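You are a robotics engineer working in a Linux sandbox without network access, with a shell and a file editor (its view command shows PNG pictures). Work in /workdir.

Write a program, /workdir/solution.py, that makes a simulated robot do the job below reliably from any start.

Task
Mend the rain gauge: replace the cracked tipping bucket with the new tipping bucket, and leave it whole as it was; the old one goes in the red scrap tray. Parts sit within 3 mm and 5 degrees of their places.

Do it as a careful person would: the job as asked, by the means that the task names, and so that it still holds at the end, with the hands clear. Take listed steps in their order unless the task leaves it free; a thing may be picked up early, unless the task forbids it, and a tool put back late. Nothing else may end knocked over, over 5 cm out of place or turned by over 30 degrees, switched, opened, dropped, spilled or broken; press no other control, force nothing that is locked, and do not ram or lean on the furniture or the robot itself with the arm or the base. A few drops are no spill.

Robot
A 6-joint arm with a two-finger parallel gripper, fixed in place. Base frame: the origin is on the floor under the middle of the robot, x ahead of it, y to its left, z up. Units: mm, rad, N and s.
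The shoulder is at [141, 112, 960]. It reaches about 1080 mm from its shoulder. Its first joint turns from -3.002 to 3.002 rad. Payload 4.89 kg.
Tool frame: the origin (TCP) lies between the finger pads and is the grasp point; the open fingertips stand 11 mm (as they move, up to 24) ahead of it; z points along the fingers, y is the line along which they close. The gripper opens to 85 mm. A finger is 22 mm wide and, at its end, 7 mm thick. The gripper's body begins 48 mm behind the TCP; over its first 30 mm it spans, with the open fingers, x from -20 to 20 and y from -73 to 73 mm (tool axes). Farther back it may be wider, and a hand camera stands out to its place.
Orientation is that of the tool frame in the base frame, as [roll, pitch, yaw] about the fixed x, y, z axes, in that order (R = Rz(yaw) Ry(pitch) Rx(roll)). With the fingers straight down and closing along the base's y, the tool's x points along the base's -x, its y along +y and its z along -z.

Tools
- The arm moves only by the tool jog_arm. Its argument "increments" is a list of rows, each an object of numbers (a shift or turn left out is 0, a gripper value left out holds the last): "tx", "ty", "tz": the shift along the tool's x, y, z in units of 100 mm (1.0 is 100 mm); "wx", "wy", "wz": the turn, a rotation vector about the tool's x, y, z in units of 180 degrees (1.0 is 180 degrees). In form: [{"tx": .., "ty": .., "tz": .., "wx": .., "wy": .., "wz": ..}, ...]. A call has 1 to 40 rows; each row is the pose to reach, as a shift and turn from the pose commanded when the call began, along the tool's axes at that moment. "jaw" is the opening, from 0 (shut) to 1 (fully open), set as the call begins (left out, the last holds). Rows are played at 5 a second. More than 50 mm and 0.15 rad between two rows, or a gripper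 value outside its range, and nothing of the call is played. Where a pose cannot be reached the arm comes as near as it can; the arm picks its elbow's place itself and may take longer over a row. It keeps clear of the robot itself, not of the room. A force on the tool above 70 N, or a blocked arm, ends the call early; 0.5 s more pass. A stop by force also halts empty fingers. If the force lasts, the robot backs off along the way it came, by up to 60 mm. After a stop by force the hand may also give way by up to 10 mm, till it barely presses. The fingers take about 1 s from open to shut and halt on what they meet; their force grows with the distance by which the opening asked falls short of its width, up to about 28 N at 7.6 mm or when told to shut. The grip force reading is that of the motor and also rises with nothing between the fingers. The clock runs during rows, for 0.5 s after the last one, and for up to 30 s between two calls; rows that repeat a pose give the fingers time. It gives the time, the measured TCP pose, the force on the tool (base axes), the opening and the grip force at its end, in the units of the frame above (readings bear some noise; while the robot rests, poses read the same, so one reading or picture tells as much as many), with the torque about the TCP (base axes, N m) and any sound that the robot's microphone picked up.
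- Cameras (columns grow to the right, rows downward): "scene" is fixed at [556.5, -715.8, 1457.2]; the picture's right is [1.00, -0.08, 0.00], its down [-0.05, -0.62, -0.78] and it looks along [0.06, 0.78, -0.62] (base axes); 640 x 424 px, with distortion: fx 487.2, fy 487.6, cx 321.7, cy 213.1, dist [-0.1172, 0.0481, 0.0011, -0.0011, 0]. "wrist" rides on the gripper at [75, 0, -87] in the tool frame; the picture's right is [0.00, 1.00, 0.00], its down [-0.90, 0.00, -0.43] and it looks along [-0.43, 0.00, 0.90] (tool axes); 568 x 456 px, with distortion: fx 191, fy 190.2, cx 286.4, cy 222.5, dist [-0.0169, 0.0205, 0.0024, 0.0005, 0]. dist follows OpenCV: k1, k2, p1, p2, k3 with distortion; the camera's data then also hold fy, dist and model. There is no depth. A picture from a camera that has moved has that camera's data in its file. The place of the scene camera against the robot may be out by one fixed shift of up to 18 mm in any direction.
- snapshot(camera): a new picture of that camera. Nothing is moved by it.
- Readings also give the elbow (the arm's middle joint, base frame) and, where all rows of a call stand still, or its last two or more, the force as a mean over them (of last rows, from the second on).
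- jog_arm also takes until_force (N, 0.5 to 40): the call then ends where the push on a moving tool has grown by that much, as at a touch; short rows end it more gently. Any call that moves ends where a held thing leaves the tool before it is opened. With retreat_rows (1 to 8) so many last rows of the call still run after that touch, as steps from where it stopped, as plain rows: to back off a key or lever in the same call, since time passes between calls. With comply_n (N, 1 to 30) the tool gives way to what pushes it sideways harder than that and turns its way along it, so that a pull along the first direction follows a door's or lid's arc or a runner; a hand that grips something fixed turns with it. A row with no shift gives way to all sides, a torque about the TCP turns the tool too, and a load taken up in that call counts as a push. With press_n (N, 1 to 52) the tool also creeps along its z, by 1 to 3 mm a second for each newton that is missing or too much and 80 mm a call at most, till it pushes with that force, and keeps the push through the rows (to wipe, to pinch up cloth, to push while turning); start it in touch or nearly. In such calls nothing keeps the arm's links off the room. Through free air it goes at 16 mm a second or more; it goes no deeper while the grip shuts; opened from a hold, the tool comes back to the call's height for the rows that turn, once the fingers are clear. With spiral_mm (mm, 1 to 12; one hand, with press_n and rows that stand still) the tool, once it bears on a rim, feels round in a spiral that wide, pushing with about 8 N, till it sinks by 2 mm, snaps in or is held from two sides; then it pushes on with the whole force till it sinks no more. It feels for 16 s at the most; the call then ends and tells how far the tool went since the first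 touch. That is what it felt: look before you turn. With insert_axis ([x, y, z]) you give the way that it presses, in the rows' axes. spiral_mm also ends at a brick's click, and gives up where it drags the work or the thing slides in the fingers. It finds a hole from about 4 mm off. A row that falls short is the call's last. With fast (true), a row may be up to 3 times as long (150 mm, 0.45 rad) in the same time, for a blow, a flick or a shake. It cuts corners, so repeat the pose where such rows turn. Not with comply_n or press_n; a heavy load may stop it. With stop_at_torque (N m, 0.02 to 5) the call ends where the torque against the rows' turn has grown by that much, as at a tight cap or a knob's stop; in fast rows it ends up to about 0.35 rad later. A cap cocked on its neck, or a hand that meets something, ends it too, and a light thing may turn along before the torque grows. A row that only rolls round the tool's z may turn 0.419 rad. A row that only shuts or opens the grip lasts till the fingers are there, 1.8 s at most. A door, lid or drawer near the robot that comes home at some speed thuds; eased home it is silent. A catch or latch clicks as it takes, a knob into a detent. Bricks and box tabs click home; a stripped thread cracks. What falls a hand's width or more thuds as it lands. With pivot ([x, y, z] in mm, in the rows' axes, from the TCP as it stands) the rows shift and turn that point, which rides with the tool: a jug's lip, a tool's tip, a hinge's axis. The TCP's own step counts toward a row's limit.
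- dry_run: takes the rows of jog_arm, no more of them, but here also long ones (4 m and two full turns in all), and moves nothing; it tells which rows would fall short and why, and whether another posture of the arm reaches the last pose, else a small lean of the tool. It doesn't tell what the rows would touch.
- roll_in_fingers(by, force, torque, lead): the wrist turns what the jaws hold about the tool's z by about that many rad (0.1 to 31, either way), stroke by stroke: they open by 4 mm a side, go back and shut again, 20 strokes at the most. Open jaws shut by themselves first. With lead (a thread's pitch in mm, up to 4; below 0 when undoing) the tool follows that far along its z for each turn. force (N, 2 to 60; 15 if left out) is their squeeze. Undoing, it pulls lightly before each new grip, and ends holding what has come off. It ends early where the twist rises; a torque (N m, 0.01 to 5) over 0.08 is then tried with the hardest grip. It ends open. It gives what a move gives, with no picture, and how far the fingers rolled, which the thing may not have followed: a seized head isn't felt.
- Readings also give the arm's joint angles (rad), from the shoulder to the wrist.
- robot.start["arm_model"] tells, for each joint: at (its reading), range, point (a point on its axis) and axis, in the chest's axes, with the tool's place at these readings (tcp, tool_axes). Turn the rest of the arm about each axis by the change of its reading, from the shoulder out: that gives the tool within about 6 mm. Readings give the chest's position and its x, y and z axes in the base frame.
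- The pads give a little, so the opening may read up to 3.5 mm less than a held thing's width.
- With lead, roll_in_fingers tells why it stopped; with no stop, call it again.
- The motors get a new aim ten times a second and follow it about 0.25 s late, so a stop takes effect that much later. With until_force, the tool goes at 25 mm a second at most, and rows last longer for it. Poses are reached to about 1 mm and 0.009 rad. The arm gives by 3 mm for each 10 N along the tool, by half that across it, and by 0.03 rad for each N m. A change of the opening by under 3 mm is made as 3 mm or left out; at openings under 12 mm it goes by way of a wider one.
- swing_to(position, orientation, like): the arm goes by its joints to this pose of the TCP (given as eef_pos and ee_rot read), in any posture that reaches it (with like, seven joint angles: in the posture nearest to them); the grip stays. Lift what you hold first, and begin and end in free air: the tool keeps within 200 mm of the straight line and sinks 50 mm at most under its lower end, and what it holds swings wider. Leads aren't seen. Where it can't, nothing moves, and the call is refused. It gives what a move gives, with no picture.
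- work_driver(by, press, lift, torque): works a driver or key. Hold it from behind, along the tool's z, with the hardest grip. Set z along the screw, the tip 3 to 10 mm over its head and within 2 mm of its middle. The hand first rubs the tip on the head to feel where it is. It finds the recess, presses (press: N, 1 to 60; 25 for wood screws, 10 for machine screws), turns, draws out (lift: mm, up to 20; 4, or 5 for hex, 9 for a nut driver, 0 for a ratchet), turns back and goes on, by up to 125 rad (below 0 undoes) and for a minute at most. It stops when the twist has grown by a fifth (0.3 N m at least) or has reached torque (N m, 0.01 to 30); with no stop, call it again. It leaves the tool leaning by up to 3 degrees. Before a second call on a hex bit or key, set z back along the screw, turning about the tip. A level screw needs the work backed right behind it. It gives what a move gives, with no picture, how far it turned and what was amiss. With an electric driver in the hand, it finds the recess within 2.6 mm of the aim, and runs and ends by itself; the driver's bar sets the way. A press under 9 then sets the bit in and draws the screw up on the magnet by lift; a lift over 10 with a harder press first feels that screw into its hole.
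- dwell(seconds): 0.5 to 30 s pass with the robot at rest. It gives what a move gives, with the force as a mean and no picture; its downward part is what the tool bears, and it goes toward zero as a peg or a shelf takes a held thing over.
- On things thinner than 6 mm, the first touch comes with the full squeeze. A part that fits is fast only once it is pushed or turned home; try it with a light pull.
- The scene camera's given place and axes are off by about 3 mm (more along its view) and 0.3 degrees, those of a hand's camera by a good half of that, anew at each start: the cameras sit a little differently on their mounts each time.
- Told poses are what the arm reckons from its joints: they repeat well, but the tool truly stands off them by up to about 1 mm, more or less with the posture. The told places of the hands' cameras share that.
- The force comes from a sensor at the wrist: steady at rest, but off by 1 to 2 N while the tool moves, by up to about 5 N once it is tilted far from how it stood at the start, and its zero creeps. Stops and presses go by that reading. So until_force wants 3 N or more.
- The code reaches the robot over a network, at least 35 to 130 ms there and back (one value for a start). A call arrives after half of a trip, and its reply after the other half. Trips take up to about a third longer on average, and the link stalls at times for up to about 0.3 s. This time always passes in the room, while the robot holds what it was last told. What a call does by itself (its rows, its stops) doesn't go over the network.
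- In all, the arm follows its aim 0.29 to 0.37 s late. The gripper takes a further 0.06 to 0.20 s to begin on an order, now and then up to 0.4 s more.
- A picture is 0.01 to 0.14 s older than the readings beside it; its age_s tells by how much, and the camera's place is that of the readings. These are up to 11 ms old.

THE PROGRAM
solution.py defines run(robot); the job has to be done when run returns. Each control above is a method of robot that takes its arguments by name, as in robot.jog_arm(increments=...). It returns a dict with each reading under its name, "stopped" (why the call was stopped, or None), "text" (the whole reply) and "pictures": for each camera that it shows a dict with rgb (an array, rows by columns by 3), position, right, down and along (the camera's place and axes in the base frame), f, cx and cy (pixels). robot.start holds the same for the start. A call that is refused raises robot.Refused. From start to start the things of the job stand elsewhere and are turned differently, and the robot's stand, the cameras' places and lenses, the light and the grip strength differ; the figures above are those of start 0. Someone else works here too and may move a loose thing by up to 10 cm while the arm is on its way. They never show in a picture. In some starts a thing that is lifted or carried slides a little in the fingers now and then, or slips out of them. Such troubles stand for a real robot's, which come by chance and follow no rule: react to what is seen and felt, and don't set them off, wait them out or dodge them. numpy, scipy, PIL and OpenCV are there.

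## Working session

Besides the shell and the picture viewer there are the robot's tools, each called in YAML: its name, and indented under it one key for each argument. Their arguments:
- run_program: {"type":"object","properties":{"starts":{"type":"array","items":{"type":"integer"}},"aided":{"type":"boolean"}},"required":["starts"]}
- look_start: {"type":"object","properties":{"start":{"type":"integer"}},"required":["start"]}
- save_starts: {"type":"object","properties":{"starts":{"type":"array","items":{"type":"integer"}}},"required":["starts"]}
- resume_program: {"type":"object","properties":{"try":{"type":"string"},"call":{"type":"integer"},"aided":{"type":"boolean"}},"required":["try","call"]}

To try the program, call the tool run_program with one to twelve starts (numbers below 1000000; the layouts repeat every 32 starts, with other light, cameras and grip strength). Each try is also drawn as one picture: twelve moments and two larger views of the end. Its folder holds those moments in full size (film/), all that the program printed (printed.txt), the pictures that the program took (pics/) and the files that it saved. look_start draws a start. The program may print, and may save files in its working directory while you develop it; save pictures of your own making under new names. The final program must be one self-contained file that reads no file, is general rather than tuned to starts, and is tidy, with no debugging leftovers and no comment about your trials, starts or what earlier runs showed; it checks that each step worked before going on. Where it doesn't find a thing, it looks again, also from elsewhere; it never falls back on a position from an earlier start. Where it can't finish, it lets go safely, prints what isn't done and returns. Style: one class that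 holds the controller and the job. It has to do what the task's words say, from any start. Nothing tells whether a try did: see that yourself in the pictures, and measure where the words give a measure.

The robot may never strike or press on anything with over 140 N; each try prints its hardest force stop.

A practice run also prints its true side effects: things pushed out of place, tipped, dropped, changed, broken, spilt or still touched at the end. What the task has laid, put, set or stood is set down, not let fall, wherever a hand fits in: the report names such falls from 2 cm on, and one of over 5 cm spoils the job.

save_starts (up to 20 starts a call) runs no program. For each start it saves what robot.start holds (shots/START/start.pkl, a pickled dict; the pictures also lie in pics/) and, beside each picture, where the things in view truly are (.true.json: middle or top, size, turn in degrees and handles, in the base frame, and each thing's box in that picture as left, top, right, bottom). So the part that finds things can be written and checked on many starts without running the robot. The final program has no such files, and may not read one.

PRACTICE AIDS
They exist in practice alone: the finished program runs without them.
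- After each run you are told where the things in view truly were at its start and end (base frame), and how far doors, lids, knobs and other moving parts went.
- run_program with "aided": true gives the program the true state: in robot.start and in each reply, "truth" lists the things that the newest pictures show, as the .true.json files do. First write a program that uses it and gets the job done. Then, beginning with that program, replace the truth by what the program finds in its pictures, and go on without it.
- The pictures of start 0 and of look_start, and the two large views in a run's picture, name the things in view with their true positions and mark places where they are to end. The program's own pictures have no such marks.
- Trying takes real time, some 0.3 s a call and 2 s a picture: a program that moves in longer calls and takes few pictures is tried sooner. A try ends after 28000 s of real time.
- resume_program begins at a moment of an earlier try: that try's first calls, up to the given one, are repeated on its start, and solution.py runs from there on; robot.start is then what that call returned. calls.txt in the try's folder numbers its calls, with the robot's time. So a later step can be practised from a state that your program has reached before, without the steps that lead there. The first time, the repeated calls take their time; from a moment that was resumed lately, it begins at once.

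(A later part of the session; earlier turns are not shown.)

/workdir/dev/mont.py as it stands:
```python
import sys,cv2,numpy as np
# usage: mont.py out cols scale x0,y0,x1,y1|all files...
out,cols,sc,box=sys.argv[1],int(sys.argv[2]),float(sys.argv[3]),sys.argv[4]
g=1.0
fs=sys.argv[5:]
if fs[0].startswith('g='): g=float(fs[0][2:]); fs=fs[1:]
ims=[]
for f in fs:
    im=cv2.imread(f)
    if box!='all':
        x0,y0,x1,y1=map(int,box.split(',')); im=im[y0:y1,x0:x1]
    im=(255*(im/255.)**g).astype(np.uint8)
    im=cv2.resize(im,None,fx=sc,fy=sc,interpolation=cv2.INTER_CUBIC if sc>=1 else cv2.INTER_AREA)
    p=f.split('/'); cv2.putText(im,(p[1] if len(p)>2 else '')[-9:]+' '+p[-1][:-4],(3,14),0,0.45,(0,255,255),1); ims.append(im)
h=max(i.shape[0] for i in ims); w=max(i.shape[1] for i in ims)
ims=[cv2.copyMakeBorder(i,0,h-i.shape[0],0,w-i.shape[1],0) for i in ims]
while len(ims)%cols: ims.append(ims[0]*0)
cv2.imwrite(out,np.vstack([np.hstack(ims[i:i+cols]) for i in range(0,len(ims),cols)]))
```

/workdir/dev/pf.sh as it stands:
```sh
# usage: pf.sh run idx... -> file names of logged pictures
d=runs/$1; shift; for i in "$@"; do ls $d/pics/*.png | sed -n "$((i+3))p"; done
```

```bash
cd /workdir; grep -v -E '  fit|pic' runs/022_start45/trace.txt | awk '/DROP/{f=1} f' | cut -c1-200 | head -150
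```

```text
  DROP 1 funnel cover f=0.41 tilt=-0.00 <733.2,-466.2,880.1 y170.1 t0.2v> rel base [ -3.27  53.54 142.1 ]
  #19 t=47.1 <732.1,-480.1,880.1 y170.1 t0.2v> e=[-0.11  0.    0.12] F=[0.0, 0.0, -0.1] w=66.0 g=0.0  
PRINT Trouble: test drop.
recover
  #20 t=48.2 <732.2,-480.0,880.2 y170.1 t0.2v> e=[-0.01  0.1   0.22] F=[-0.1, 0.1, 0.1] w=66.0 g=0.0  
  search funnel cover
    #21 t=49.8 <732.9,-466.2,949.6 y170.1 t0.2v> e=[-0.22 -0.06 -0.4 ] F=[0.0, 0.2, -0.1] w=66.0 g=0.0  
    #22 t=51.3 <732.9,-466.2,949.6 y170.1 t0.2v> e=[-0.16 -0.04 -0.28] F=[0.2, 0.3, 0.0] w=84.8 g=0.1  
    examine funnel cover [ 713.26 -530.33  797.  ]
      #24 t=57.1 <713.4,-530.4,906.7 y33.6 t0.1v> e=[ 0.14 -0.07 -0.3 ] F=[-0.1, 0.4, 0.3] w=84.8 g=0.0  
      #26 t=62.2 <713.5,-530.1,906.8 y148.4 t0.1v> e=[ 0.24  0.23 -0.2 ] F=[-0.2, 0.2, 0.2] w=85.2 g=0.2  
      #28 t=67.2 <713.5,-530.1,907.5 y-96.9 t0.3v> e=[0.24 0.23 0.5 ] F=[0.1, -0.1, 0.1] w=85.2 g=0.0  
    EXAMINED funnel cover True <723.0,-570.6,765.0 y175.9 t90.0> TRUE [727.0, -531.0, 765.0] z[738.0, 792.0] y176.0 t90
  #30 t=75.1 <726.2,-530.8,870.2 y176.1 t0.2v> e=[ 0.28 -0.11  0.2 ] F=[-0.1, -0.2, 0.0] w=84.8 g=0.0  
  #31 t=76.2 <726.2,-530.8,870.4 y176.1 t0.2v> e=[ 0.2  -0.08  0.34] F=[0.1, 0.0, -0.2] w=84.8 g=0.0  
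  #32 t=82.1 <726.0,-531.3,773.1 y176.1 t0.2v> e=[ 0.08 -0.61  0.1 ] F=[-0.3, 0.1, 0.6] w=84.8 g=0.2  
  GAP 0.1
  grip funnel cover 80
    #33 t=84.3 <726.0,-531.3,773.5 y175.7 t0.1v> e=[ 0.06 -0.43  0.47] F=[-2.4, 1.6, 4.3] w=79.2 g=34.5  
    #34 t=86.2 <725.9,-531.0,786.7 y175.8 t0.2v> e=[-0.04 -0.13 -0.33] F=[-0.3, -0.1, -0.9] w=79.2 g=34.4  
  put_down <377.9,-475.9,738.0 y55.9 t90.0v>
    #35 t=88.5 <725.9,-531.1,856.8 y175.8 t0.2v> e=[-0.04 -0.23 -0.49] F=[0.0, 0.3, -0.8] w=79.2 g=34.4  
    HOLD funnel cover [ -0.   -39.38   8.56] [89.91 -0.21 -0.03] <723.0,-570.4,848.3 y176.1 t90.0> TRUE [727.0, -531.0, 765.0] z[738.0, 792.0] y176.0 t90
    #36 t=94.1 <410.6,-497.8,858.2 y55.9 t0.2v> e=[0.16 0.29 0.91] F=[-0.1, 0.1, -0.6] w=79.2 g=34.3  
    HOLD funnel cover [ -0.   -39.38   8.56] [89.91 -0.21 -0.03] <378.0,-475.7,849.8 y56.2 t89.9v> TRUE [727.0, -531.0, 765.0] z[738.0, 792.0] y176.0 t90
    #37 t=98.6 <410.8,-498.3,789.5 y55.9 t0.2v> e=[ 0.36 -0.21 -0.  ] F=[0.2, 0.0, -0.2] w=79.2 g=34.4  
    GAP -0.0 foot [345.   123.24  26.68]
    #38 t=101.2 <410.8,-498.0,779.2 y55.9 t0.2v> e=[ 0.36  0.09 17.7 ] F=[-0.1, -0.3, 0.6] w=79.2 g=34.8 STOP 
    GAP 17.7 foot [345.06 122.96  16.38]
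    let_go 738.0
      #39 t=102.8 <410.7,-498.0,779.3 y55.9 t0.2v> e=[0.19 0.13 0.07] F=[-0.1, 0.0, 0.4] w=85.2 g=0.1  
      #40 t=104.5 <410.7,-498.0,808.8 y55.9 t0.3v> e=[ 0.19  0.13 -0.43] F=[-0.1, 0.2, -0.1] w=85.2 g=0.0  
      #41 t=106.0 <410.4,-497.6,869.7 y55.9 t0.2v> e=[-0.16  0.49 -0.3 ] F=[0.1, -0.1, -0.3] w=85.2 g=0.1  
      #42 t=107.1 <410.4,-497.6,869.5 y55.9 t0.3v> e=[-0.11  0.34 -0.41] F=[0.2, 0.0, -0.2] w=85.2 g=0.0  
      #43 t=108.2 <410.4,-497.6,869.6 y55.9 t0.3v> e=[-0.11  0.34 -0.31] F=[0.0, 0.1, 0.0] w=85.2 g=0.1  
  #44 t=116.8 <427.5,-474.6,869.6 y-124.0 t44.9v> e=[ 0.01 -0.36 -0.4 ] F=[-0.1, 0.3, 0.0] w=85.2 g=0.2  
  #45 t=117.9 <427.5,-474.7,869.7 y-124.1 t44.9v> e=[ 0.01 -0.35 -0.18] F=[0.0, 0.4, -0.1] w=85.2 g=0.1  
  #46 t=122.6 <427.3,-474.6,794.0 y-124.1 t44.9v> e=[-0.19 -0.36  0.06] F=[0.0, 0.3, 0.5] w=85.2 g=0.0  
  GAP 0.1
  grip funnel cover 80
    #47 t=124.8 <427.3,-474.4,794.3 y-124.1 t44.9v> e=[-0.13 -0.05  0.34] F=[0.3, 0.1, 0.8] w=80.0 g=34.7  
    #48 t=126.7 <427.4,-474.5,807.6 y-124.1 t44.9v> e=[-0.03 -0.15 -0.36] F=[-0.1, 0.4, -1.0] w=80.0 g=34.5  
  put_down <378.1,-475.9,738.0 y-33.9 t90.0v>
    #49 t=128.8 <427.1,-474.5,879.1 y-124.1 t44.9v> e=[-0.33 -0.15  0.4 ] F=[0.3, 0.4, -1.0] w=80.0 g=34.6  
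    HOLD funnel cover [-0.28 39.91 41.04] [-41.57 100.87 100.84] <377.9,-476.0,849.8 y56.1 t90.0> TRUE [727.0, -531.0, 765.0] z[738.0, 792.0] y176.0 t90
    #50 t=133.0 <395.8,-522.6,879.2 y-123.9 t44.9v> e=[ 0.87 -0.07  0.38] F=[-0.4, -0.3, -0.3] w=80.0 g=34.3  
    HOLD funnel cover [-0.28 39.91 41.04] [-41.57 100.87 100.84] <378.9,-476.2,850.3 y146.0 t89.8> TRUE [727.0, -531.0, 765.0] z[738.0, 792.0] y176.0 t90
    #51 t=135.7 <395.3,-521.8,844.9 y-123.9 t44.9v> e=[0.37 0.73 0.2 ] F=[-0.2, -0.2, -0.1] w=80.0 g=34.9  
    GAP 0.2 foot [344.86 122.36  61.56]
    #52 t=138.8 <394.6,-522.5,829.7 y-123.8 t45.1v> e=[-0.33  0.03 13.  ] F=[-0.1, -0.5, 0.7] w=80.0 g=34.4 STOP 
    GAP 13.0 foot [345.38 123.1   46.42]
    let_go 738.0
      #53 t=140.2 <394.6,-522.6,829.7 y-123.8 t45.1v> e=[-0.38 -0.17 -0.01] F=[-0.1, -0.4, 0.6] w=85.2 g=0.1  
      #54 t=141.9 <394.6,-522.2,859.4 y-123.8 t45.1v> e=[-0.38  0.23 -0.31] F=[-0.6, -0.3, 0.2] w=85.2 g=0.0  
      #55 t=143.2 <394.7,-521.9,896.8 y-123.8 t45.1v> e=[-0.17  0.46 -0.2 ] F=[-0.5, -0.5, 0.3] w=85.2 g=0.1  
      #56 t=145.8 <395.2,-522.6,897.0 y-124.1 t0.1v> e=[ 0.38 -0.38  0.06] F=[-0.2, -0.1, -0.2] w=85.2 g=0.0  
      #57 t=146.9 <395.1,-522.7,896.9 y-124.1 t0.1v> e=[ 0.28 -0.48 -0.04] F=[-0.2, -0.1, -0.2] w=85.2 g=0.0  
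  #58 t=151.0 <411.0,-498.4,896.5 y146.4 t0.1v> e=[-0.06 -0.15 -0.5 ] F=[-0.2, -0.3, 0.2] w=85.2 g=0.1  
  #59 t=152.5 <411.0,-498.4,896.5 y146.4 t0.1v> e=[-0.04 -0.1  -0.35] F=[-0.5, -0.4, 0.3] w=70.5 g=0.1  
  #60 t=156.4 <411.1,-498.7,840.1 y146.4 t0.1v> e=[ 0.04 -0.45  0.1 ] F=[-0.4, -0.4, 0.6] w=70.5 g=0.1  
  GAP 0.1
  grip funnel cover 54
    #61 t=158.2 <411.0,-498.6,840.2 y146.4 t0.2v> e=[-0.07 -0.21  0.17] F=[0.0, -0.2, 0.4] w=54.0 g=34.4  
    #62 t=160.1 <410.9,-498.4,853.8 y146.4 t0.2v> e=[-0.17 -0.01 -0.23] F=[-0.3, -0.4, -0.8] w=54.0 g=34.3  
  put_down <433.2,-465.1,738.0 y-123.8 t90.0v>
    #63 t=161.6 <410.9,-498.1,875.4 y146.4 t0.1v> e=[-0.17  0.29  0.1 ] F=[-0.2, -0.3, -1.1] w=54.0 g=34.0  
    HOLD funnel cover [40.14  0.59 40.2 ] [-0.3  90.   -0.03] <377.8,-475.4,835.2 y-33.9 t90.0v> TRUE [727.0, -531.0, 765.0] z[738.0, 792.0] y176.0 t90
    #64 t=165.8 <410.9,-498.5,875.8 y56.7 t0.3v> e=[ 0.24 -0.23  0.47] F=[-0.4, -0.2, -1.0] w=54.0 g=33.9  
    HOLD funnel cover [40.14  0.59 40.2 ] [-0.3  90.   -0.03] <433.2,-465.2,835.5 y56.4 t89.9> TRUE [727.0, -531.0, 765.0] z[738.0, 792.0] y176.0 t90
    #65 t=167.7 <410.5,-498.4,856.5 y56.7 t0.3v> e=[-0.16 -0.13  0.3 ] F=[-0.2, 0.2, -0.4] w=54.0 g=33.8  
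    GAP 0.3 foot [293.03 103.09  61.82]
    #66 t=170.9 <410.9,-498.9,840.0 y56.7 t0.4v> e=[ 0.24 -0.63 11.8 ] F=[-0.3, -0.1, 0.4] w=54.0 g=34.1 STOP 
    GAP 11.8 foot [292.56 103.42  45.4 ]
    let_go 738.0
      #67 t=172.5 <410.9,-499.0,840.0 y56.2 t0.4v> e=[ 0.24 -0.73  0.04] F=[-0.3, 0.3, 0.4] w=64.0 g=0.1  
      #68 t=174.2 <410.6,-498.0,870.1 y56.2 t0.4v> e=[-0.06  0.27  0.14] F=[-0.5, -0.4, -0.4] w=64.0 g=0.1  
      #69 t=175.5 <410.6,-498.4,896.7 y56.2 t0.4v> e=[-0.04 -0.21 -0.3 ] F=[-0.4, 0.0, -0.6] w=64.0 g=0.0  
      #70 t=176.7 <410.6,-498.4,896.6 y56.2 t0.4v> e=[-0.03 -0.15 -0.31] F=[-0.3, 0.3, -0.5] w=64.0 g=0.0  
      #71 t=178.2 <410.5,-498.3,896.7 y56.2 t0.3v> e=[-0.13 -0.05 -0.21] F=[0.0, -0.4, 0.0] w=85.2 g=0.0  
  #72 t=180.7 <391.8,-528.3,897.3 y56.5 t45.0v> e=[0.19 0.17 0.3 ] F=[-0.6, -0.3, 0.3] w=85.2 g=0.1  
  #73 t=182.2 <391.8,-528.2,897.3 y56.5 t45.0v> e=[0.13 0.22 0.21] F=[-0.6, -0.2, 0.5] w=69.9 g=0.0  
  #74 t=186.3 <391.6,-528.8,835.5 y56.5 t45.0v> e=[-0.01 -0.33  0.06] F=[-1.1, -0.4, 0.7] w=69.9 g=0.1  
  GAP 0.1
  grip funnel cover 54
    #75 t=188.7 <391.5,-528.9,835.6 y56.5 t45.0v> e=[-0.11 -0.33  0.14] F=[-1.0, -0.6, 0.7] w=54.0 g=34.1  
    #76 t=190.6 <391.4,-528.5,849.3 y56.5 t44.9v> e=[-0.21  0.07 -0.16] F=[-0.8, -0.1, -0.4] w=54.0 g=34.5  
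  put_down <411.1,-498.9,698.0 y56.5 t0.0>
    #77 t=192.2 <391.5,-528.5,886.0 y56.7 t45.2v> e=[-0.11  0.07  0.19] F=[-0.7, -0.4, -0.6] w=54.0 g=34.4  
    HOLD funnel cover [28.43 -0.6  78.83] [ 0.3  44.96  0.26] <432.6,-464.6,850.6 y-122.7 t89.8v> TRUE [727.0, -531.0, 765.0] z[738.0, 792.0] y176.0 t90
    #78 t=195.3 <422.7,-482.1,886.5 y56.7 t25.3v> e=[ -8.19 -12.83   0.64] F=[-0.2, 0.2, 0.3] w=2.0 g=1.0 STOP ['stopped in row 12: the held thing left the tool; the commanded pose is now the measured
PRINT Trouble: the funnel cover slipped out of the fingers.
recover
  #79 t=197.2 <422.7,-482.3,886.5 y56.7 t25.4v> e=[ 0.  -0.2  0. ] F=[-0.4, -0.2, 0.1] w=64.4 g=0.1  
  search funnel cover
    #80 t=199.1 <410.9,-499.9,950.6 y56.5 t0.1v> e=[0.16 0.04 0.6 ] F=[-0.5, 0.1, -0.2] w=64.4 g=0.0  
    #81 t=200.7 <411.0,-499.9,950.6 y56.5 t0.1v> e=[0.21 0.02 0.42] F=[-0.5, 0.1, -0.2] w=85.2 g=0.1  
    examine funnel cover [ 437.06 -458.5   823.  ]
      #83 t=204.0 <436.6,-458.4,932.8 y-4.0 t0.1v> e=[-0.46  0.1  -0.2 ] F=[-0.6, -0.2, 0.3] w=85.2 g=0.1  
      #85 t=209.0 <436.8,-458.9,932.8 y110.7 t0.1v> e=[-0.26 -0.4  -0.2 ] F=[-0.4, -0.1, -0.1] w=85.2 g=0.0  
      #87 t=214.1 <436.7,-458.8,932.8 y-134.6 t0.2v> e=[-0.36 -0.3  -0.2 ] F=[-0.3, -0.1, 0.0] w=85.2 g=0.1  
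    EXAMINED funnel cover False <410.7,-499.9,738.0 y56.5 t0.0> TRUE [433.0, -466.0, 778.0] z[738.0, 818.0] y57.0 t180
    examine funnel cover [ 337.23 -444.42  867.  ]
      #89 t=224.7 <337.3,-444.6,977.3 y-10.6 t0.1v> e=[ 0.07 -0.18  0.3 ] F=[-0.1, 0.0, -0.5] w=85.2 g=0.0  
      #90 t=225.6 <337.3,-444.5,977.1 y-10.5 t0.1v> e=[ 0.07 -0.08  0.1 ] F=[0.0, -0.2, -0.3] w=85.2 g=0.0  
      #92 t=230.7 <337.3,-444.5,977.2 y104.0 t0.1v> e=[ 0.07 -0.08  0.2 ] F=[0.0, -0.1, -0.2] w=85.2 g=0.1  
      #94 t=235.7 <337.4,-444.6,977.2 y-141.4 t0.2v> e=[ 0.17 -0.18  0.2 ] F=[-0.6, 0.0, 0.0] w=85.2 g=0.1  
    EXAMINED funnel cover False <410.7,-499.9,738.0 y56.5 t0.0> TRUE [433.0, -466.0, 778.0] z[738.0, 818.0] y57.0 t180
    #96 t=243.6 <466.0,-453.6,949.7 y90.0 t0.3v> e=[-0.01 -0.27 -0.3 ] F=[-0.4, 0.3, 0.0] w=85.2 g=0.1  
    #97 t=244.8 <465.9,-453.6,949.8 y90.0 t0.2v> e=[-0.11 -0.19 -0.11] F=[-0.4, 0.2, 0.3] w=85.2 g=0.0  
    examine funnel cover [ 388.13 -438.04  797.  ]
      #99 t=250.2 <388.0,-438.3,907.2 y-30.4 t0.2v> e=[-0.13 -0.26  0.2 ] F=[0.0, -0.1, 0.2] w=85.2 g=0.0  
      #101 t=255.2 <387.9,-438.3,907.2 y84.4 t0.1v> e=[-0.23 -0.26  0.2 ] F=[-0.2, -0.3, 0.3] w=85.2 g=0.1  
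      #103 t=260.2 <387.9,-438.3,907.2 y-161.1 t0.1v> e=[-0.23 -0.26  0.2 ] F=[-0.2, -0.2, -0.1] w=85.2 g=0.0  
    EXAMINED funnel cover True <432.3,-465.9,818.0 y56.4 t0.0v> TRUE [433.0, -466.0, 778.0] z[738.0, 818.0] y57.0 t180
  #105 t=273.9 <432.6,-465.7,869.7 y56.4 t0.1v> e=[ 0.28  0.16 -0.3 ] F=[-1.0, 0.1, 0.2] w=85.2 g=0.0  
  #106 t=275.4 <432.6,-465.7,869.7 y56.4 t0.1v> e=[ 0.19  0.11 -0.21] F=[-0.9, -0.1, -0.1] w=70.5 g=0.1  
  #107 t=280.1 <432.3,-466.2,796.1 y56.4 t0.1v> e=[-0.02 -0.34  0.1 ] F=[-0.1, -0.1, 0.3] w=70.5 g=0.0  
  GAP 0.1
  grip funnel cover 54
    #108 t=282.5 <432.3,-466.2,796.1 y56.4 t0.1v> e=[-0.02 -0.24  0.07] F=[-0.3, 0.1, 0.3] w=0.0 g=28.0  
    #109 t=284.6 <432.3,-466.2,796.1 y56.4 t0.1v> e=[-0.02 -0.24  0.07] F=[-0.1, -0.1, 0.1] w=70.9 g=0.1  
PRINT Trouble: the fingers missed the funnel cover.
recover
  #110 t=285.7 <432.3,-466.2,796.1 y56.4 t0.1v> e=[-0.02 -0.24  0.07] F=[-0.4, 0.0, 0.2] w=70.9 g=0.1  
  #111 t=287.4 <432.3,-465.6,869.9 y56.4 t0.1v> e=[-0.02  0.36 -0.1 ] F=[-0.3, -0.2, -0.4] w=70.9 g=0.0  
  search funnel cover
    #112 t=289.0 <432.5,-465.7,950.1 y56.4 t0.1v> e=[0.18 0.16 0.1 ] F=[-0.2, -0.3, -0.4] w=70.9 g=0.0  
    #113 t=290.5 <432.5,-465.7,950.2 y56.4 t0.1v> e=[0.12 0.11 0.17] F=[-0.4, -0.1, -0.3] w=84.8 g=0.1  
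    examine funnel cover [ 381.03 -550.16  797.  ]
      #115 t=293.9 <381.2,-550.6,907.1 y-8.6 t0.2v> e=[ 0.17 -0.44  0.1 ] F=[-0.6, 0.0, 0.4] w=84.8 g=0.1  
      #117 t=298.9 <381.5,-550.5,907.4 y106.0 t0.2v> e=[ 0.47 -0.34  0.4 ] F=[0.1, 0.0, 0.6] w=84.8 g=0.1  
      #119 t=303.9 <381.3,-549.6,907.2 y-139.4 t0.1v> e=[0.27 0.56 0.2 ] F=[-0.5, 0.0, 0.0] w=84.8 g=0.2  
    EXAMINED funnel cover True <386.0,-543.6,818.0 y56.5 t0.0v> TRUE [386.0, -544.0, 778.0] z[738.0, 818.0] y57.0 t180
  #121 t=318.7 <386.1,-544.0,870.5 y56.7 t0.2v> e=[ 0.13 -0.38  0.5 ] F=[-0.5, -0.2, 0.3] w=84.8 g=0.1  
  #122 t=320.3 <386.1,-544.0,870.6 y56.7 t0.2v> e=[ 0.09 -0.27  0.45] F=[-0.4, 0.0, 0.3] w=69.9 g=0.1  
  #123 t=325.0 <386.1,-543.8,796.0 y56.7 t0.2v> e=[ 0.13 -0.18 -0.  ] F=[-0.7, 0.0, -0.2] w=69.9 g=0.0  
  GAP -0.0
  grip funnel cover 54
    #124 t=326.7 <386.0,-543.5,796.4 y56.8 t0.2v> e=[-0.01  0.17  0.4 ] F=[-0.8, 0.1, 0.4] w=54.0 g=34.8  
    #125 t=328.6 <386.1,-543.4,809.8 y56.7 t0.1v> e=[ 0.09  0.27 -0.2 ] F=[-0.8, 0.0, -1.0] w=54.0 g=34.7  
  put_down <411.0,-498.3,778.0 y56.5 t0.0v>
    #126 t=330.3 <386.0,-543.2,846.5 y56.7 t0.1v> e=[-0.01  0.47 -0.13] F=[-0.6, 0.1, -0.8] w=54.0 g=34.6  
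    HOLD funnel cover [ -0.05   0.07 -21.6 ] [-179.91   -0.36   -0.27] <386.0,-543.3,868.1 y56.5 t0.1v> TRUE [386.0, -544.0, 778.0] z[738.0, 818.0] y57.0 t180
    #127 t=331.9 <411.0,-498.1,846.6 y56.7 t0.1v> e=[-0.04  0.11 -0.03] F=[-0.9, 0.1, -0.1] w=36.4 g=0.8 STOP ['stopped in row 5: the held thing left the tool; the commanded pose is now the measured o
PRINT Trouble: the funnel cover slipped out of the fingers.
recover
  #128 t=333.8 <410.7,-498.1,846.7 y56.7 t0.1v> e=[-0.3  0.   0.1] F=[-0.4, -0.2, 0.2] w=64.0 g=0.0  
  #129 t=335.0 <410.4,-497.8,870.2 y56.7 t0.1v> e=[-0.6  0.3  0.2] F=[-0.6, 0.0, -0.4] w=64.0 g=0.0  
  search funnel cover
    #130 t=336.5 <410.4,-498.2,950.0 y56.7 t0.1v> e=[-0.54  0.06  0.  ] F=[-0.2, 0.0, -0.6] w=64.0 g=0.0  
```

```bash
cd /workdir && grep -v -E '  fit' runs/022_start45/trace.txt | awk '/#130 /{f=1} f' | grep -v -E '^\s+#[0-9]+ t=' | cut -c1-170 | head -50; echo; grep -v -E '  fit|pic' runs/022_start49/trace.txt | awk '/DROP/{f=1} f' | grep -v -E '^\s+#[0-9]+ t=' | cut -c1-190 | head -130
```

```text
    #132 pic 25
    examine funnel cover [ 406.07 -500.46  797.  ]
      #134 pic 26
      #136 pic 27
      #138 pic 28
    EXAMINED funnel cover False <410.9,-498.3,818.0 y56.5 t0.0v> TRUE [408.0, -499.0, 778.0] z[738.0, 818.0] y58.0 t180
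    examine funnel cover [ 337.22 -443.5   867.  ]
      #140 pic 29
      #142 pic 30
      #144 pic 31
    EXAMINED funnel cover False <410.9,-498.3,818.0 y56.5 t0.0v> TRUE [408.0, -499.0, 778.0] z[738.0, 818.0] y58.0 t180
    #147 pic 32
    examine funnel cover [ 362.87 -426.18  797.  ]
      #149 pic 33
      #151 pic 34
      #153 pic 35
    EXAMINED funnel cover False <410.9,-498.3,818.0 y56.5 t0.0v> TRUE [408.0, -499.0, 778.0] z[738.0, 818.0] y58.0 t180
    examine funnel cover [ 514.73 -615.23  797.  ]
      #156 pic 36
      #158 pic 37
      #160 pic 38
    EXAMINED funnel cover False <410.9,-498.3,818.0 y56.5 t0.0v> TRUE [408.0, -499.0, 778.0] z[738.0, 818.0] y58.0 t180
    examine funnel cover [ 497.42 -549.94  867.  ]
      #163 pic 39
      #165 pic 40
      #167 pic 41
    EXAMINED funnel cover False <410.9,-498.3,818.0 y56.5 t0.0v> TRUE [408.0, -499.0, 778.0] z[738.0, 818.0] y58.0 t180
    #170 pic 42
    examine funnel cover [ 704.23 -524.8   797.  ]
      #172 pic 43
      #174 pic 44
      #176 pic 45
    EXAMINED funnel cover False <410.9,-498.3,818.0 y56.5 t0.0v> TRUE [408.0, -499.0, 778.0] z[738.0, 818.0] y58.0 t180
    examine funnel cover [ 708.9  -626.67  797.  ]
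      #179 pic 46
      #181 pic 47
      #183 pic 48
    EXAMINED funnel cover False <410.9,-498.3,818.0 y56.5 t0.0v> TRUE [408.0, -499.0, 778.0] z[738.0, 818.0] y58.0 t180
    examine funnel cover [ 554.36 -505.97  867.  ]
      #186 pic 49
      #188 pic 50
      #190 pic 51
    EXAMINED funnel cover False <410.9,-498.3,818.0 y56.5 t0.0v> TRUE [408.0, -499.0, 778.0] z[738.0, 818.0] y58.0 t180
    examine funnel cover [ 715.55 -559.55  867.  ]
      #192 pic 52
      #194 pic 53
      #196 pic 54
    EXAMINED funnel cover False <410.9,-498.3,818.0 y56.5 t0.0v> TRUE [408.0, -499.0, 778.0] z[738.0, 818.0] y58.0 t180
    examine funnel cover [ 710.75 -481.76  867.  ]
      #198 pic 55

  DROP 6 funnel cover f=0.66 tilt=-0.00 <379.8,668.2,879.6 y-73.9 t0.4v> rel base [ 88.78  24.09 141.6 ]
PRINT Trouble: test drop.
recover
  search funnel cover
    examine funnel cover [326.63 690.99 823.  ]
    EXAMINED funnel cover False <379.6,668.3,738.0 y-73.9 t0.0> TRUE [435.0, 686.0, 769.0] z[738.0, 800.0] y-72.0 t96
    examine funnel cover [251.36 792.48 823.  ]
    EXAMINED funnel cover False <379.6,668.3,738.0 y-73.9 t0.0> TRUE [435.0, 686.0, 769.0] z[738.0, 800.0] y-72.0 t96
    examine funnel cover [439.17 676.63 797.  ]
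    EXAMINED funnel cover True <473.8,697.9,765.7 y-70.7 t84.5> TRUE [435.0, 686.0, 769.0] z[738.0, 800.0] y-72.0 t96
  GAP -0.0
  grip funnel cover 80
  put_down <326.0,314.9,738.0 y168.2 t90.0>
    HOLD funnel cover [  0.12 -40.24   8.26] [90.12  0.76 -0.74] <474.0,697.9,838.8 y-70.7 t84.5> TRUE [435.0, 686.0, 769.0] z[738.0, 800.0] y-72.0 t96
    HOLD funnel cover [  0.12 -40.24   8.26] [90.12  0.76 -0.74] <326.1,314.5,843.3 y168.1 t89.7v> TRUE [435.0, 686.0, 769.0] z[738.0, 800.0] y-72.0 t96
    GAP 0.2 foot [ 382.27 -179.7    26.7 ]
    GAP 13.7 foot [ 382.44 -179.63   12.37]
    let_go 738.0
  GAP 0.1
  grip funnel cover 80
  put_down <326.6,314.8,738.0 y-101.6 t90.0v>
PRINT Trouble: the funnel cover slipped out of the fingers.
recover
  search funnel cover
    examine funnel cover [219.22 426.5  823.  ]
    EXAMINED funnel cover False <326.3,314.9,765.0 y168.3 t90.0> TRUE [346.0, 351.0, 765.0] z[738.0, 792.0] y169.0 t90
    examine funnel cover [339.37 352.69 797.  ]
    EXAMINED funnel cover True <339.3,312.1,765.0 y169.2 t90.0v> TRUE [346.0, 351.0, 765.0] z[738.0, 792.0] y169.0 t90
  GAP 0.3
  grip funnel cover 80
  put_down <326.7,329.8,738.0 y169.2 t90.0v>
    HOLD funnel cover [  0.14 -40.27   8.74] [89.79  0.02  0.02] <339.1,311.7,814.7 y169.2 t90.0v> TRUE [346.0, 351.0, 765.0] z[738.0, 792.0] y169.0 t90
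    HOLD funnel cover [  0.14 -40.27   8.74] [89.79  0.02  0.02] <326.0,329.7,815.2 y169.2 t89.9> TRUE [346.0, 351.0, 765.0] z[738.0, 792.0] y169.0 t90
    GAP -0.2 foot [ 368.98 -172.64   26.4 ]
    GAP 11.8 foot [ 368.92 -172.5    10.32]
    let_go 738.0
  GAP 0.2
  grip funnel cover 80
  put_down <327.0,330.1,738.0 y-100.8 t90.0v>
    HOLD funnel cover [  0.35 -40.09  41.65] [ 85.12 -34.99  35.27] <325.9,330.1,850.4 y169.2 t90.0> TRUE [346.0, 351.0, 765.0] z[738.0, 792.0] y169.0 t90
    HOLD funnel cover [  0.35 -40.09  41.65] [ 85.12 -34.99  35.27] <326.9,330.3,850.2 y-101.3 t90.0v> TRUE [346.0, 351.0, 765.0] z[738.0, 792.0] y169.0 t90
    GAP -0.2 foot [ 369.08 -172.73   61.27]
    GAP 12.6 foot [ 368.93 -172.84   46.19]
    let_go 738.0
  GAP 0.2
  grip funnel cover 54
  put_down <295.0,376.6,738.0 y169.1 t90.0v>
    HOLD funnel cover [40.12  0.1  40.24] [-127.4     0.17 -126.9 ] <326.2,329.9,835.1 y78.9 t90.0> TRUE [346.0, 351.0, 765.0] z[738.0, 792.0] y169.0 t90
    HOLD funnel cover [40.12  0.1  40.24] [-127.4     0.17 -126.9 ] <294.7,376.9,835.6 y-11.1 t89.9> TRUE [346.0, 351.0, 765.0] z[738.0, 792.0] y169.0 t90
    GAP 0.1 foot [ 312.8  -180.59   61.7 ]
    GAP 12.0 foot [ 312.69 -180.41   45.6 ]
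    let_go 738.0
  GAP 0.7
  grip funnel cover 54
  put_down <334.4,369.5,698.0 y-10.9 t0.0>
    HOLD funnel cover [28.56 -0.08 78.83] [ -69.12   -0.19 -166.07] <294.4,377.3,849.8 y169.0 t89.8v> TRUE [346.0, 351.0, 765.0] z[738.0, 792.0] y169.0 t90
    HOLD funnel cover [28.56 -0.08 78.83] [ -69.12   -0.19 -166.07] <334.1,369.6,810.1 y-11.0 t0.2> TRUE [346.0, 351.0, 765.0] z[738.0, 792.0] y169.0 t90
    GAP 0.1 foot [ 336.9  -148.2    -0.24]
    GAP 12.4 foot [ 336.74 -148.2   -15.94]
    let_go 738.0
put_in funnel cover
    find funnel cover
      SPOT funnel cover <334.9,369.3,738.0 y-11.1 t0.0> TRUE [334.0, 369.0, 778.0] z[738.0, 818.0] y-11.0 t180
    GAP 0.1
    SPOT funnel cover <334.9,369.6,738.0 y-11.3 t0.0> TRUE [334.0, 369.0, 778.0] z[738.0, 818.0] y-11.0 t180
    grip funnel cover 54
  install
    sight_base
      HOLD funnel cover [-0.08  0.02 58.61] [ 0.    0.18 -0.07] <334.7,369.1,821.6 y-11.2 t0.1> TRUE [334.0, 369.0, 862.0] z[822.0, 902.0] y-11.0 t180
      SPOT gauge base <319.0,737.4,738.0 y-63.8 t0.0> TRUE [319.0, 737.0, 757.0] z[738.0, 776.0] y-64.0 t0
    HOLD funnel cover [-1.55  0.07 63.62] [ 0.01 -0.96 -0.07] <219.8,690.0,816.1 y-63.8 t0.8> TRUE [220.0, 688.0, 855.0] z[815.0, 896.0] y-64.0 t180
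    HOLD funnel cover [-1.26  0.06 64.21] [ 0.01 -0.66 -0.07] <319.3,737.8,822.0 y-63.8 t0.5> TRUE [319.0, 737.0, 862.0] z[821.0, 902.0] y-64.0 t180
    GAP 28.0 foot [-0.85 -0.   39.99]
    HOLD funnel cover [-0.98  0.06 64.41] [ 0.01 -0.45 -0.08] <318.9,737.8,804.2 y-63.8 t0.3> TRUE [319.0, 737.0, 844.0] z[804.0, 884.0] y-64.0 t180
    GAP 28.0 foot [-0.77 -0.09 39.99]
    HOLD funnel cover [-0.8   0.05 64.53] [ 0.01 -0.32 -0.08] <318.7,737.6,803.9 y-63.7 t0.1> TRUE [319.0, 737.0, 844.0] z[803.0, 884.0] y-64.0 t180
    GAP 27.9 foot [-0.02 -0.04 39.87]
    HOLD funnel cover [-0.66  0.06 64.63] [ 0.01 -0.22 -0.09] <319.1,736.9,804.2 y-63.7 t0.0> TRUE [319.0, 736.0, 844.0] z[804.0, 885.0] y-64.0 t180
    GAP 27.7 foot [ 0.35  0.14 39.67]
    HOLD funnel cover [-0.59  0.05 64.69] [ 0.01 -0.17 -0.08] <319.1,736.9,803.9 y-63.7 t0.1> TRUE [319.0, 736.0, 844.0] z[804.0, 884.0] y-64.0 t180
    GAP 27.7 foot [ 0.19 -0.01 39.71]
    HOLD funnel cover [-0.54  0.06 64.68] [ 0.01 -0.15 -0.1 ] <319.1,736.9,803.9 y-63.7 t0.1> TRUE [319.0, 736.0, 844.0] z[804.0, 884.0] y-64.0 t180
    GAP 27.7 foot [ 0.46 -0.02 39.72]
PRINT Trouble: the funnel cover does not go into its seat.
recover
  put_down <469.2,744.0,738.0 y-63.9 t0.0>
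    HOLD funnel cover [-0.5   0.08 64.7 ] [ 0.01 -0.13 -0.12] <319.5,737.0,821.7 y-63.7 t0.1> TRUE [319.0, 737.0, 862.0] z[821.0, 902.0] y-64.0 t180
    HOLD funnel cover [-0.46  0.09 64.76] [ 0.02 -0.1  -0.13] <469.1,743.7,821.6 y-63.7 t0.1> TRUE [469.0, 743.0, 862.0] z[822.0, 902.0] y-64.0 t180
    GAP 0.2 foot [ 60.41 138.23  -0.16]
    GAP 12.1 foot [ 60.11 138.14 -16.26]
    let_go 738.0
  search funnel cover
    examine funnel cover [573.92 706.06 797.  ]
    EXAMINED funnel cover False <469.5,744.2,738.0 y-63.7 t0.0> TRUE [469.0, 744.0, 778.0] z[738.0, 818.0] y-64.0 t180
    examine funnel cover [574.91 670.74 797.  ]
    EXAMINED funnel cover False <469.5,744.2,738.0 y-63.7 t0.0> TRUE [469.0, 744.0, 778.0] z[738.0, 818.0] y-64.0 t180
    examine funnel cover [506.08 716.24 867.  ]
    EXAMINED funnel cover False <469.5,744.2,738.0 y-63.7 t0.0> TRUE [469.0, 744.0, 778.0] z[738.0, 818.0] y-64.0 t180
    examine funnel cover [ 400.65 1045.66  867.  ]
    EXAMINED funnel cover True <499.3,1254.1,681.8 y89.9 t76.9v> TRUE [469.0, 744.0, 778.0] z[738.0, 818.0] y-64.0 t180
PRINT Trouble: a place is out of reach.
recover
  search funnel cover
    examine funnel cover [ 400.75 1045.88  867.  ]
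    EXAMINED funnel cover False <499.3,1254.1,681.8 y89.9 t76.9v> TRUE [469.0, 744.0, 778.0] z[738.0, 818.0] y-64.0 t180
    examine funnel cover [ 432.81 1096.09  823.  ]
    EXAMINED funnel cover False <499.3,1254.1,681.8 y89.9 t76.9v> TRUE [469.0, 744.0, 778.0] z[738.0, 818.0] y-64.0 t180
    examine funnel cover [573.33 704.67 797.  ]
    EXAMINED funnel cover False <499.3,1254.1,681.8 y89.9 t76.9v> TRUE [469.0, 744.0, 778.0] z[738.0, 818.0] y-64.0 t180
    examine funnel cover [574.49 670.09 797.  ]
    EXAMINED funnel cover False <499.3,1254.1,681.8 y89.9 t76.9v> TRUE [469.0, 744.0, 778.0] z[738.0, 818.0] y-64.0 t180
    examine funnel cover [505.59 715.11 867.  ]
    EXAMINED funnel cover False <499.3,1254.1,681.8 y89.9 t76.9v> TRUE [469.0, 744.0, 778.0] z[738.0, 818.0] y-64.0 t180
    examine funnel cover [486.07 739.26 797.  ]
    EXAMINED funnel cover True <469.8,743.5,738.0 y-63.9 t0.0> TRUE [469.0, 744.0, 778.0] z[738.0, 818.0] y-64.0 t180
put_in funnel cover
    find funnel cover
      SPOT funnel cover <469.4,743.8,738.0 y-63.9 t0.0> TRUE [469.0, 744.0, 778.0] z[738.0, 818.0] y-64.0 t180
    GAP 0.3
    SPOT funnel cover <349.3,693.7,738.0 y-90.1 t0.0> TRUE [469.0, 744.0, 778.0] z[738.0, 818.0] y-64.0 t180
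PRINT Trouble: the funnel cover is no longer where it was.
recover
  search funnel cover
    examine funnel cover [305.1  621.04 823.  ]
    EXAMINED funnel cover False <349.3,693.7,738.0 y-90.1 t0.0> TRUE [469.0, 744.0, 778.0] z[738.0, 818.0] y-64.0 t180
    examine funnel cover [573.79 705.24 797.  ]
    EXAMINED funnel cover False <349.3,693.7,738.0 y-90.1 t0.0> TRUE [469.0, 744.0, 778.0] z[738.0, 818.0] y-64.0 t180
    examine funnel cover [574.75 670.57 797.  ]
    EXAMINED funnel cover False <349.3,693.7,738.0 y-90.1 t0.0> TRUE [469.0, 744.0, 778.0] z[738.0, 818.0] y-64.0 t180
    examine funnel cover [505.46 714.31 867.  ]
```

View /workdir/runs/022_start45/film.png

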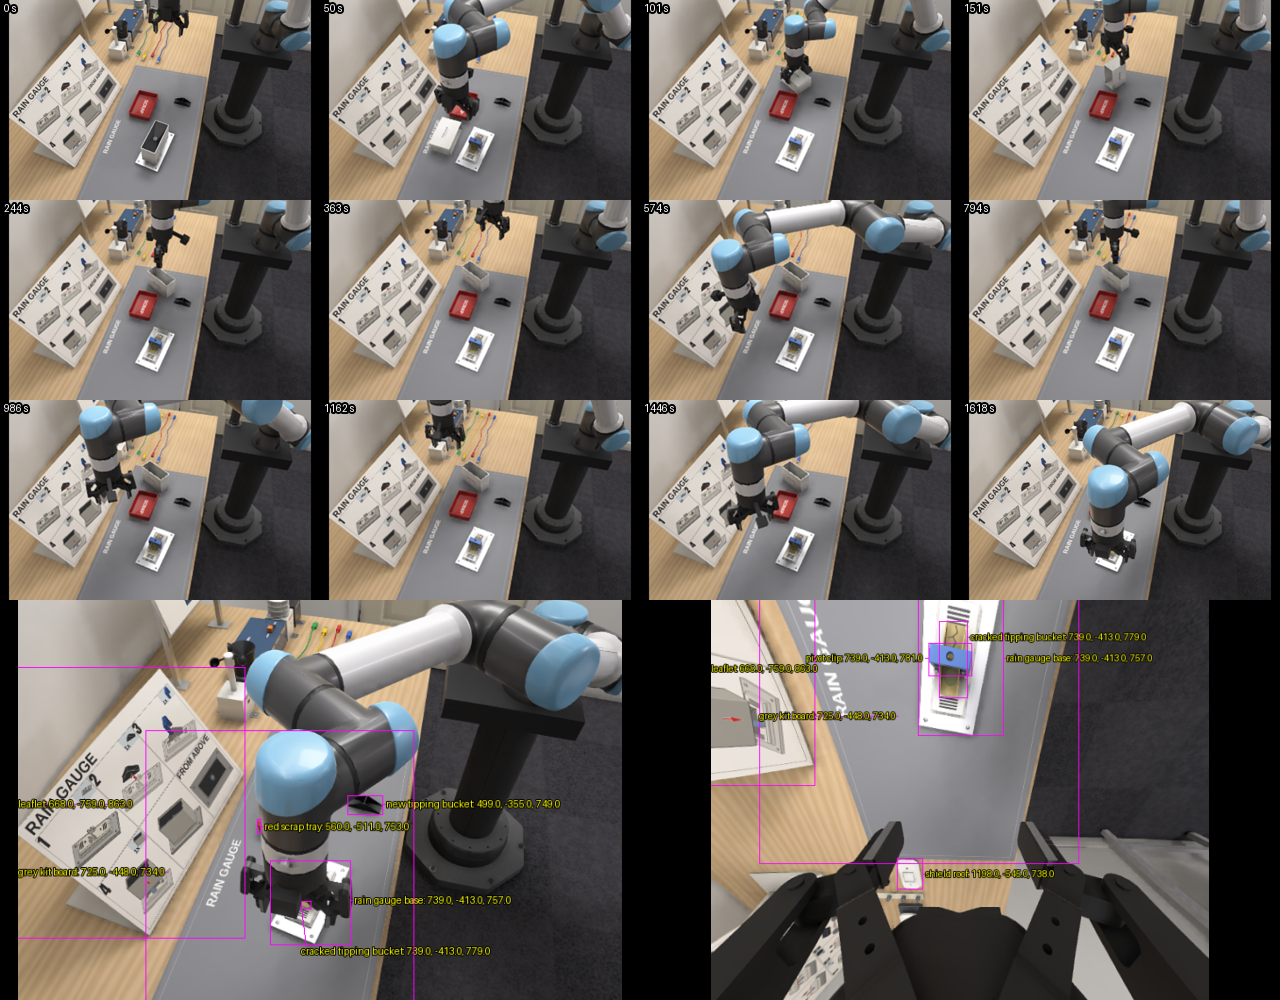

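```bash
cd /workdir && grep -n -E 'pic|SPOT funnel' runs/022_start49/trace.txt | awk '/t180/{print prev; print} {prev=$0}' | head -6; python3 dev/mont.py /tmp/m.png 4 0.85 all $(sh dev/pf.sh 022_start45 25 26 27 28 6 7 8 9) $(sh dev/pf.sh 022_start49 $(grep -E 'pic|SPOT funnel' runs/022_start49/trace.txt | awk '/t180/{print prev} /pic/{prev=$NF}' | head -2)) $(sh dev/pf.sh 019_start48 9 10)
```

```text
568:      #283 pic 67
571:      SPOT funnel cover <334.9,369.3,738.0 y-11.1 t0.0> TRUE [334.0, 369.0, 778.0] z[738.0, 818.0] y-11.0 t180
575:    #286 pic 68
578:    SPOT funnel cover <334.9,369.6,738.0 y-11.3 t0.0> TRUE [334.0, 369.0, 778.0] z[738.0, 818.0] y-11.0 t180
792:      #410 pic 117
795:      SPOT funnel cover <469.4,743.8,738.0 y-63.9 t0.0> TRUE [469.0, 744.0, 778.0] z[738.0, 818.0] y-64.0 t180
```

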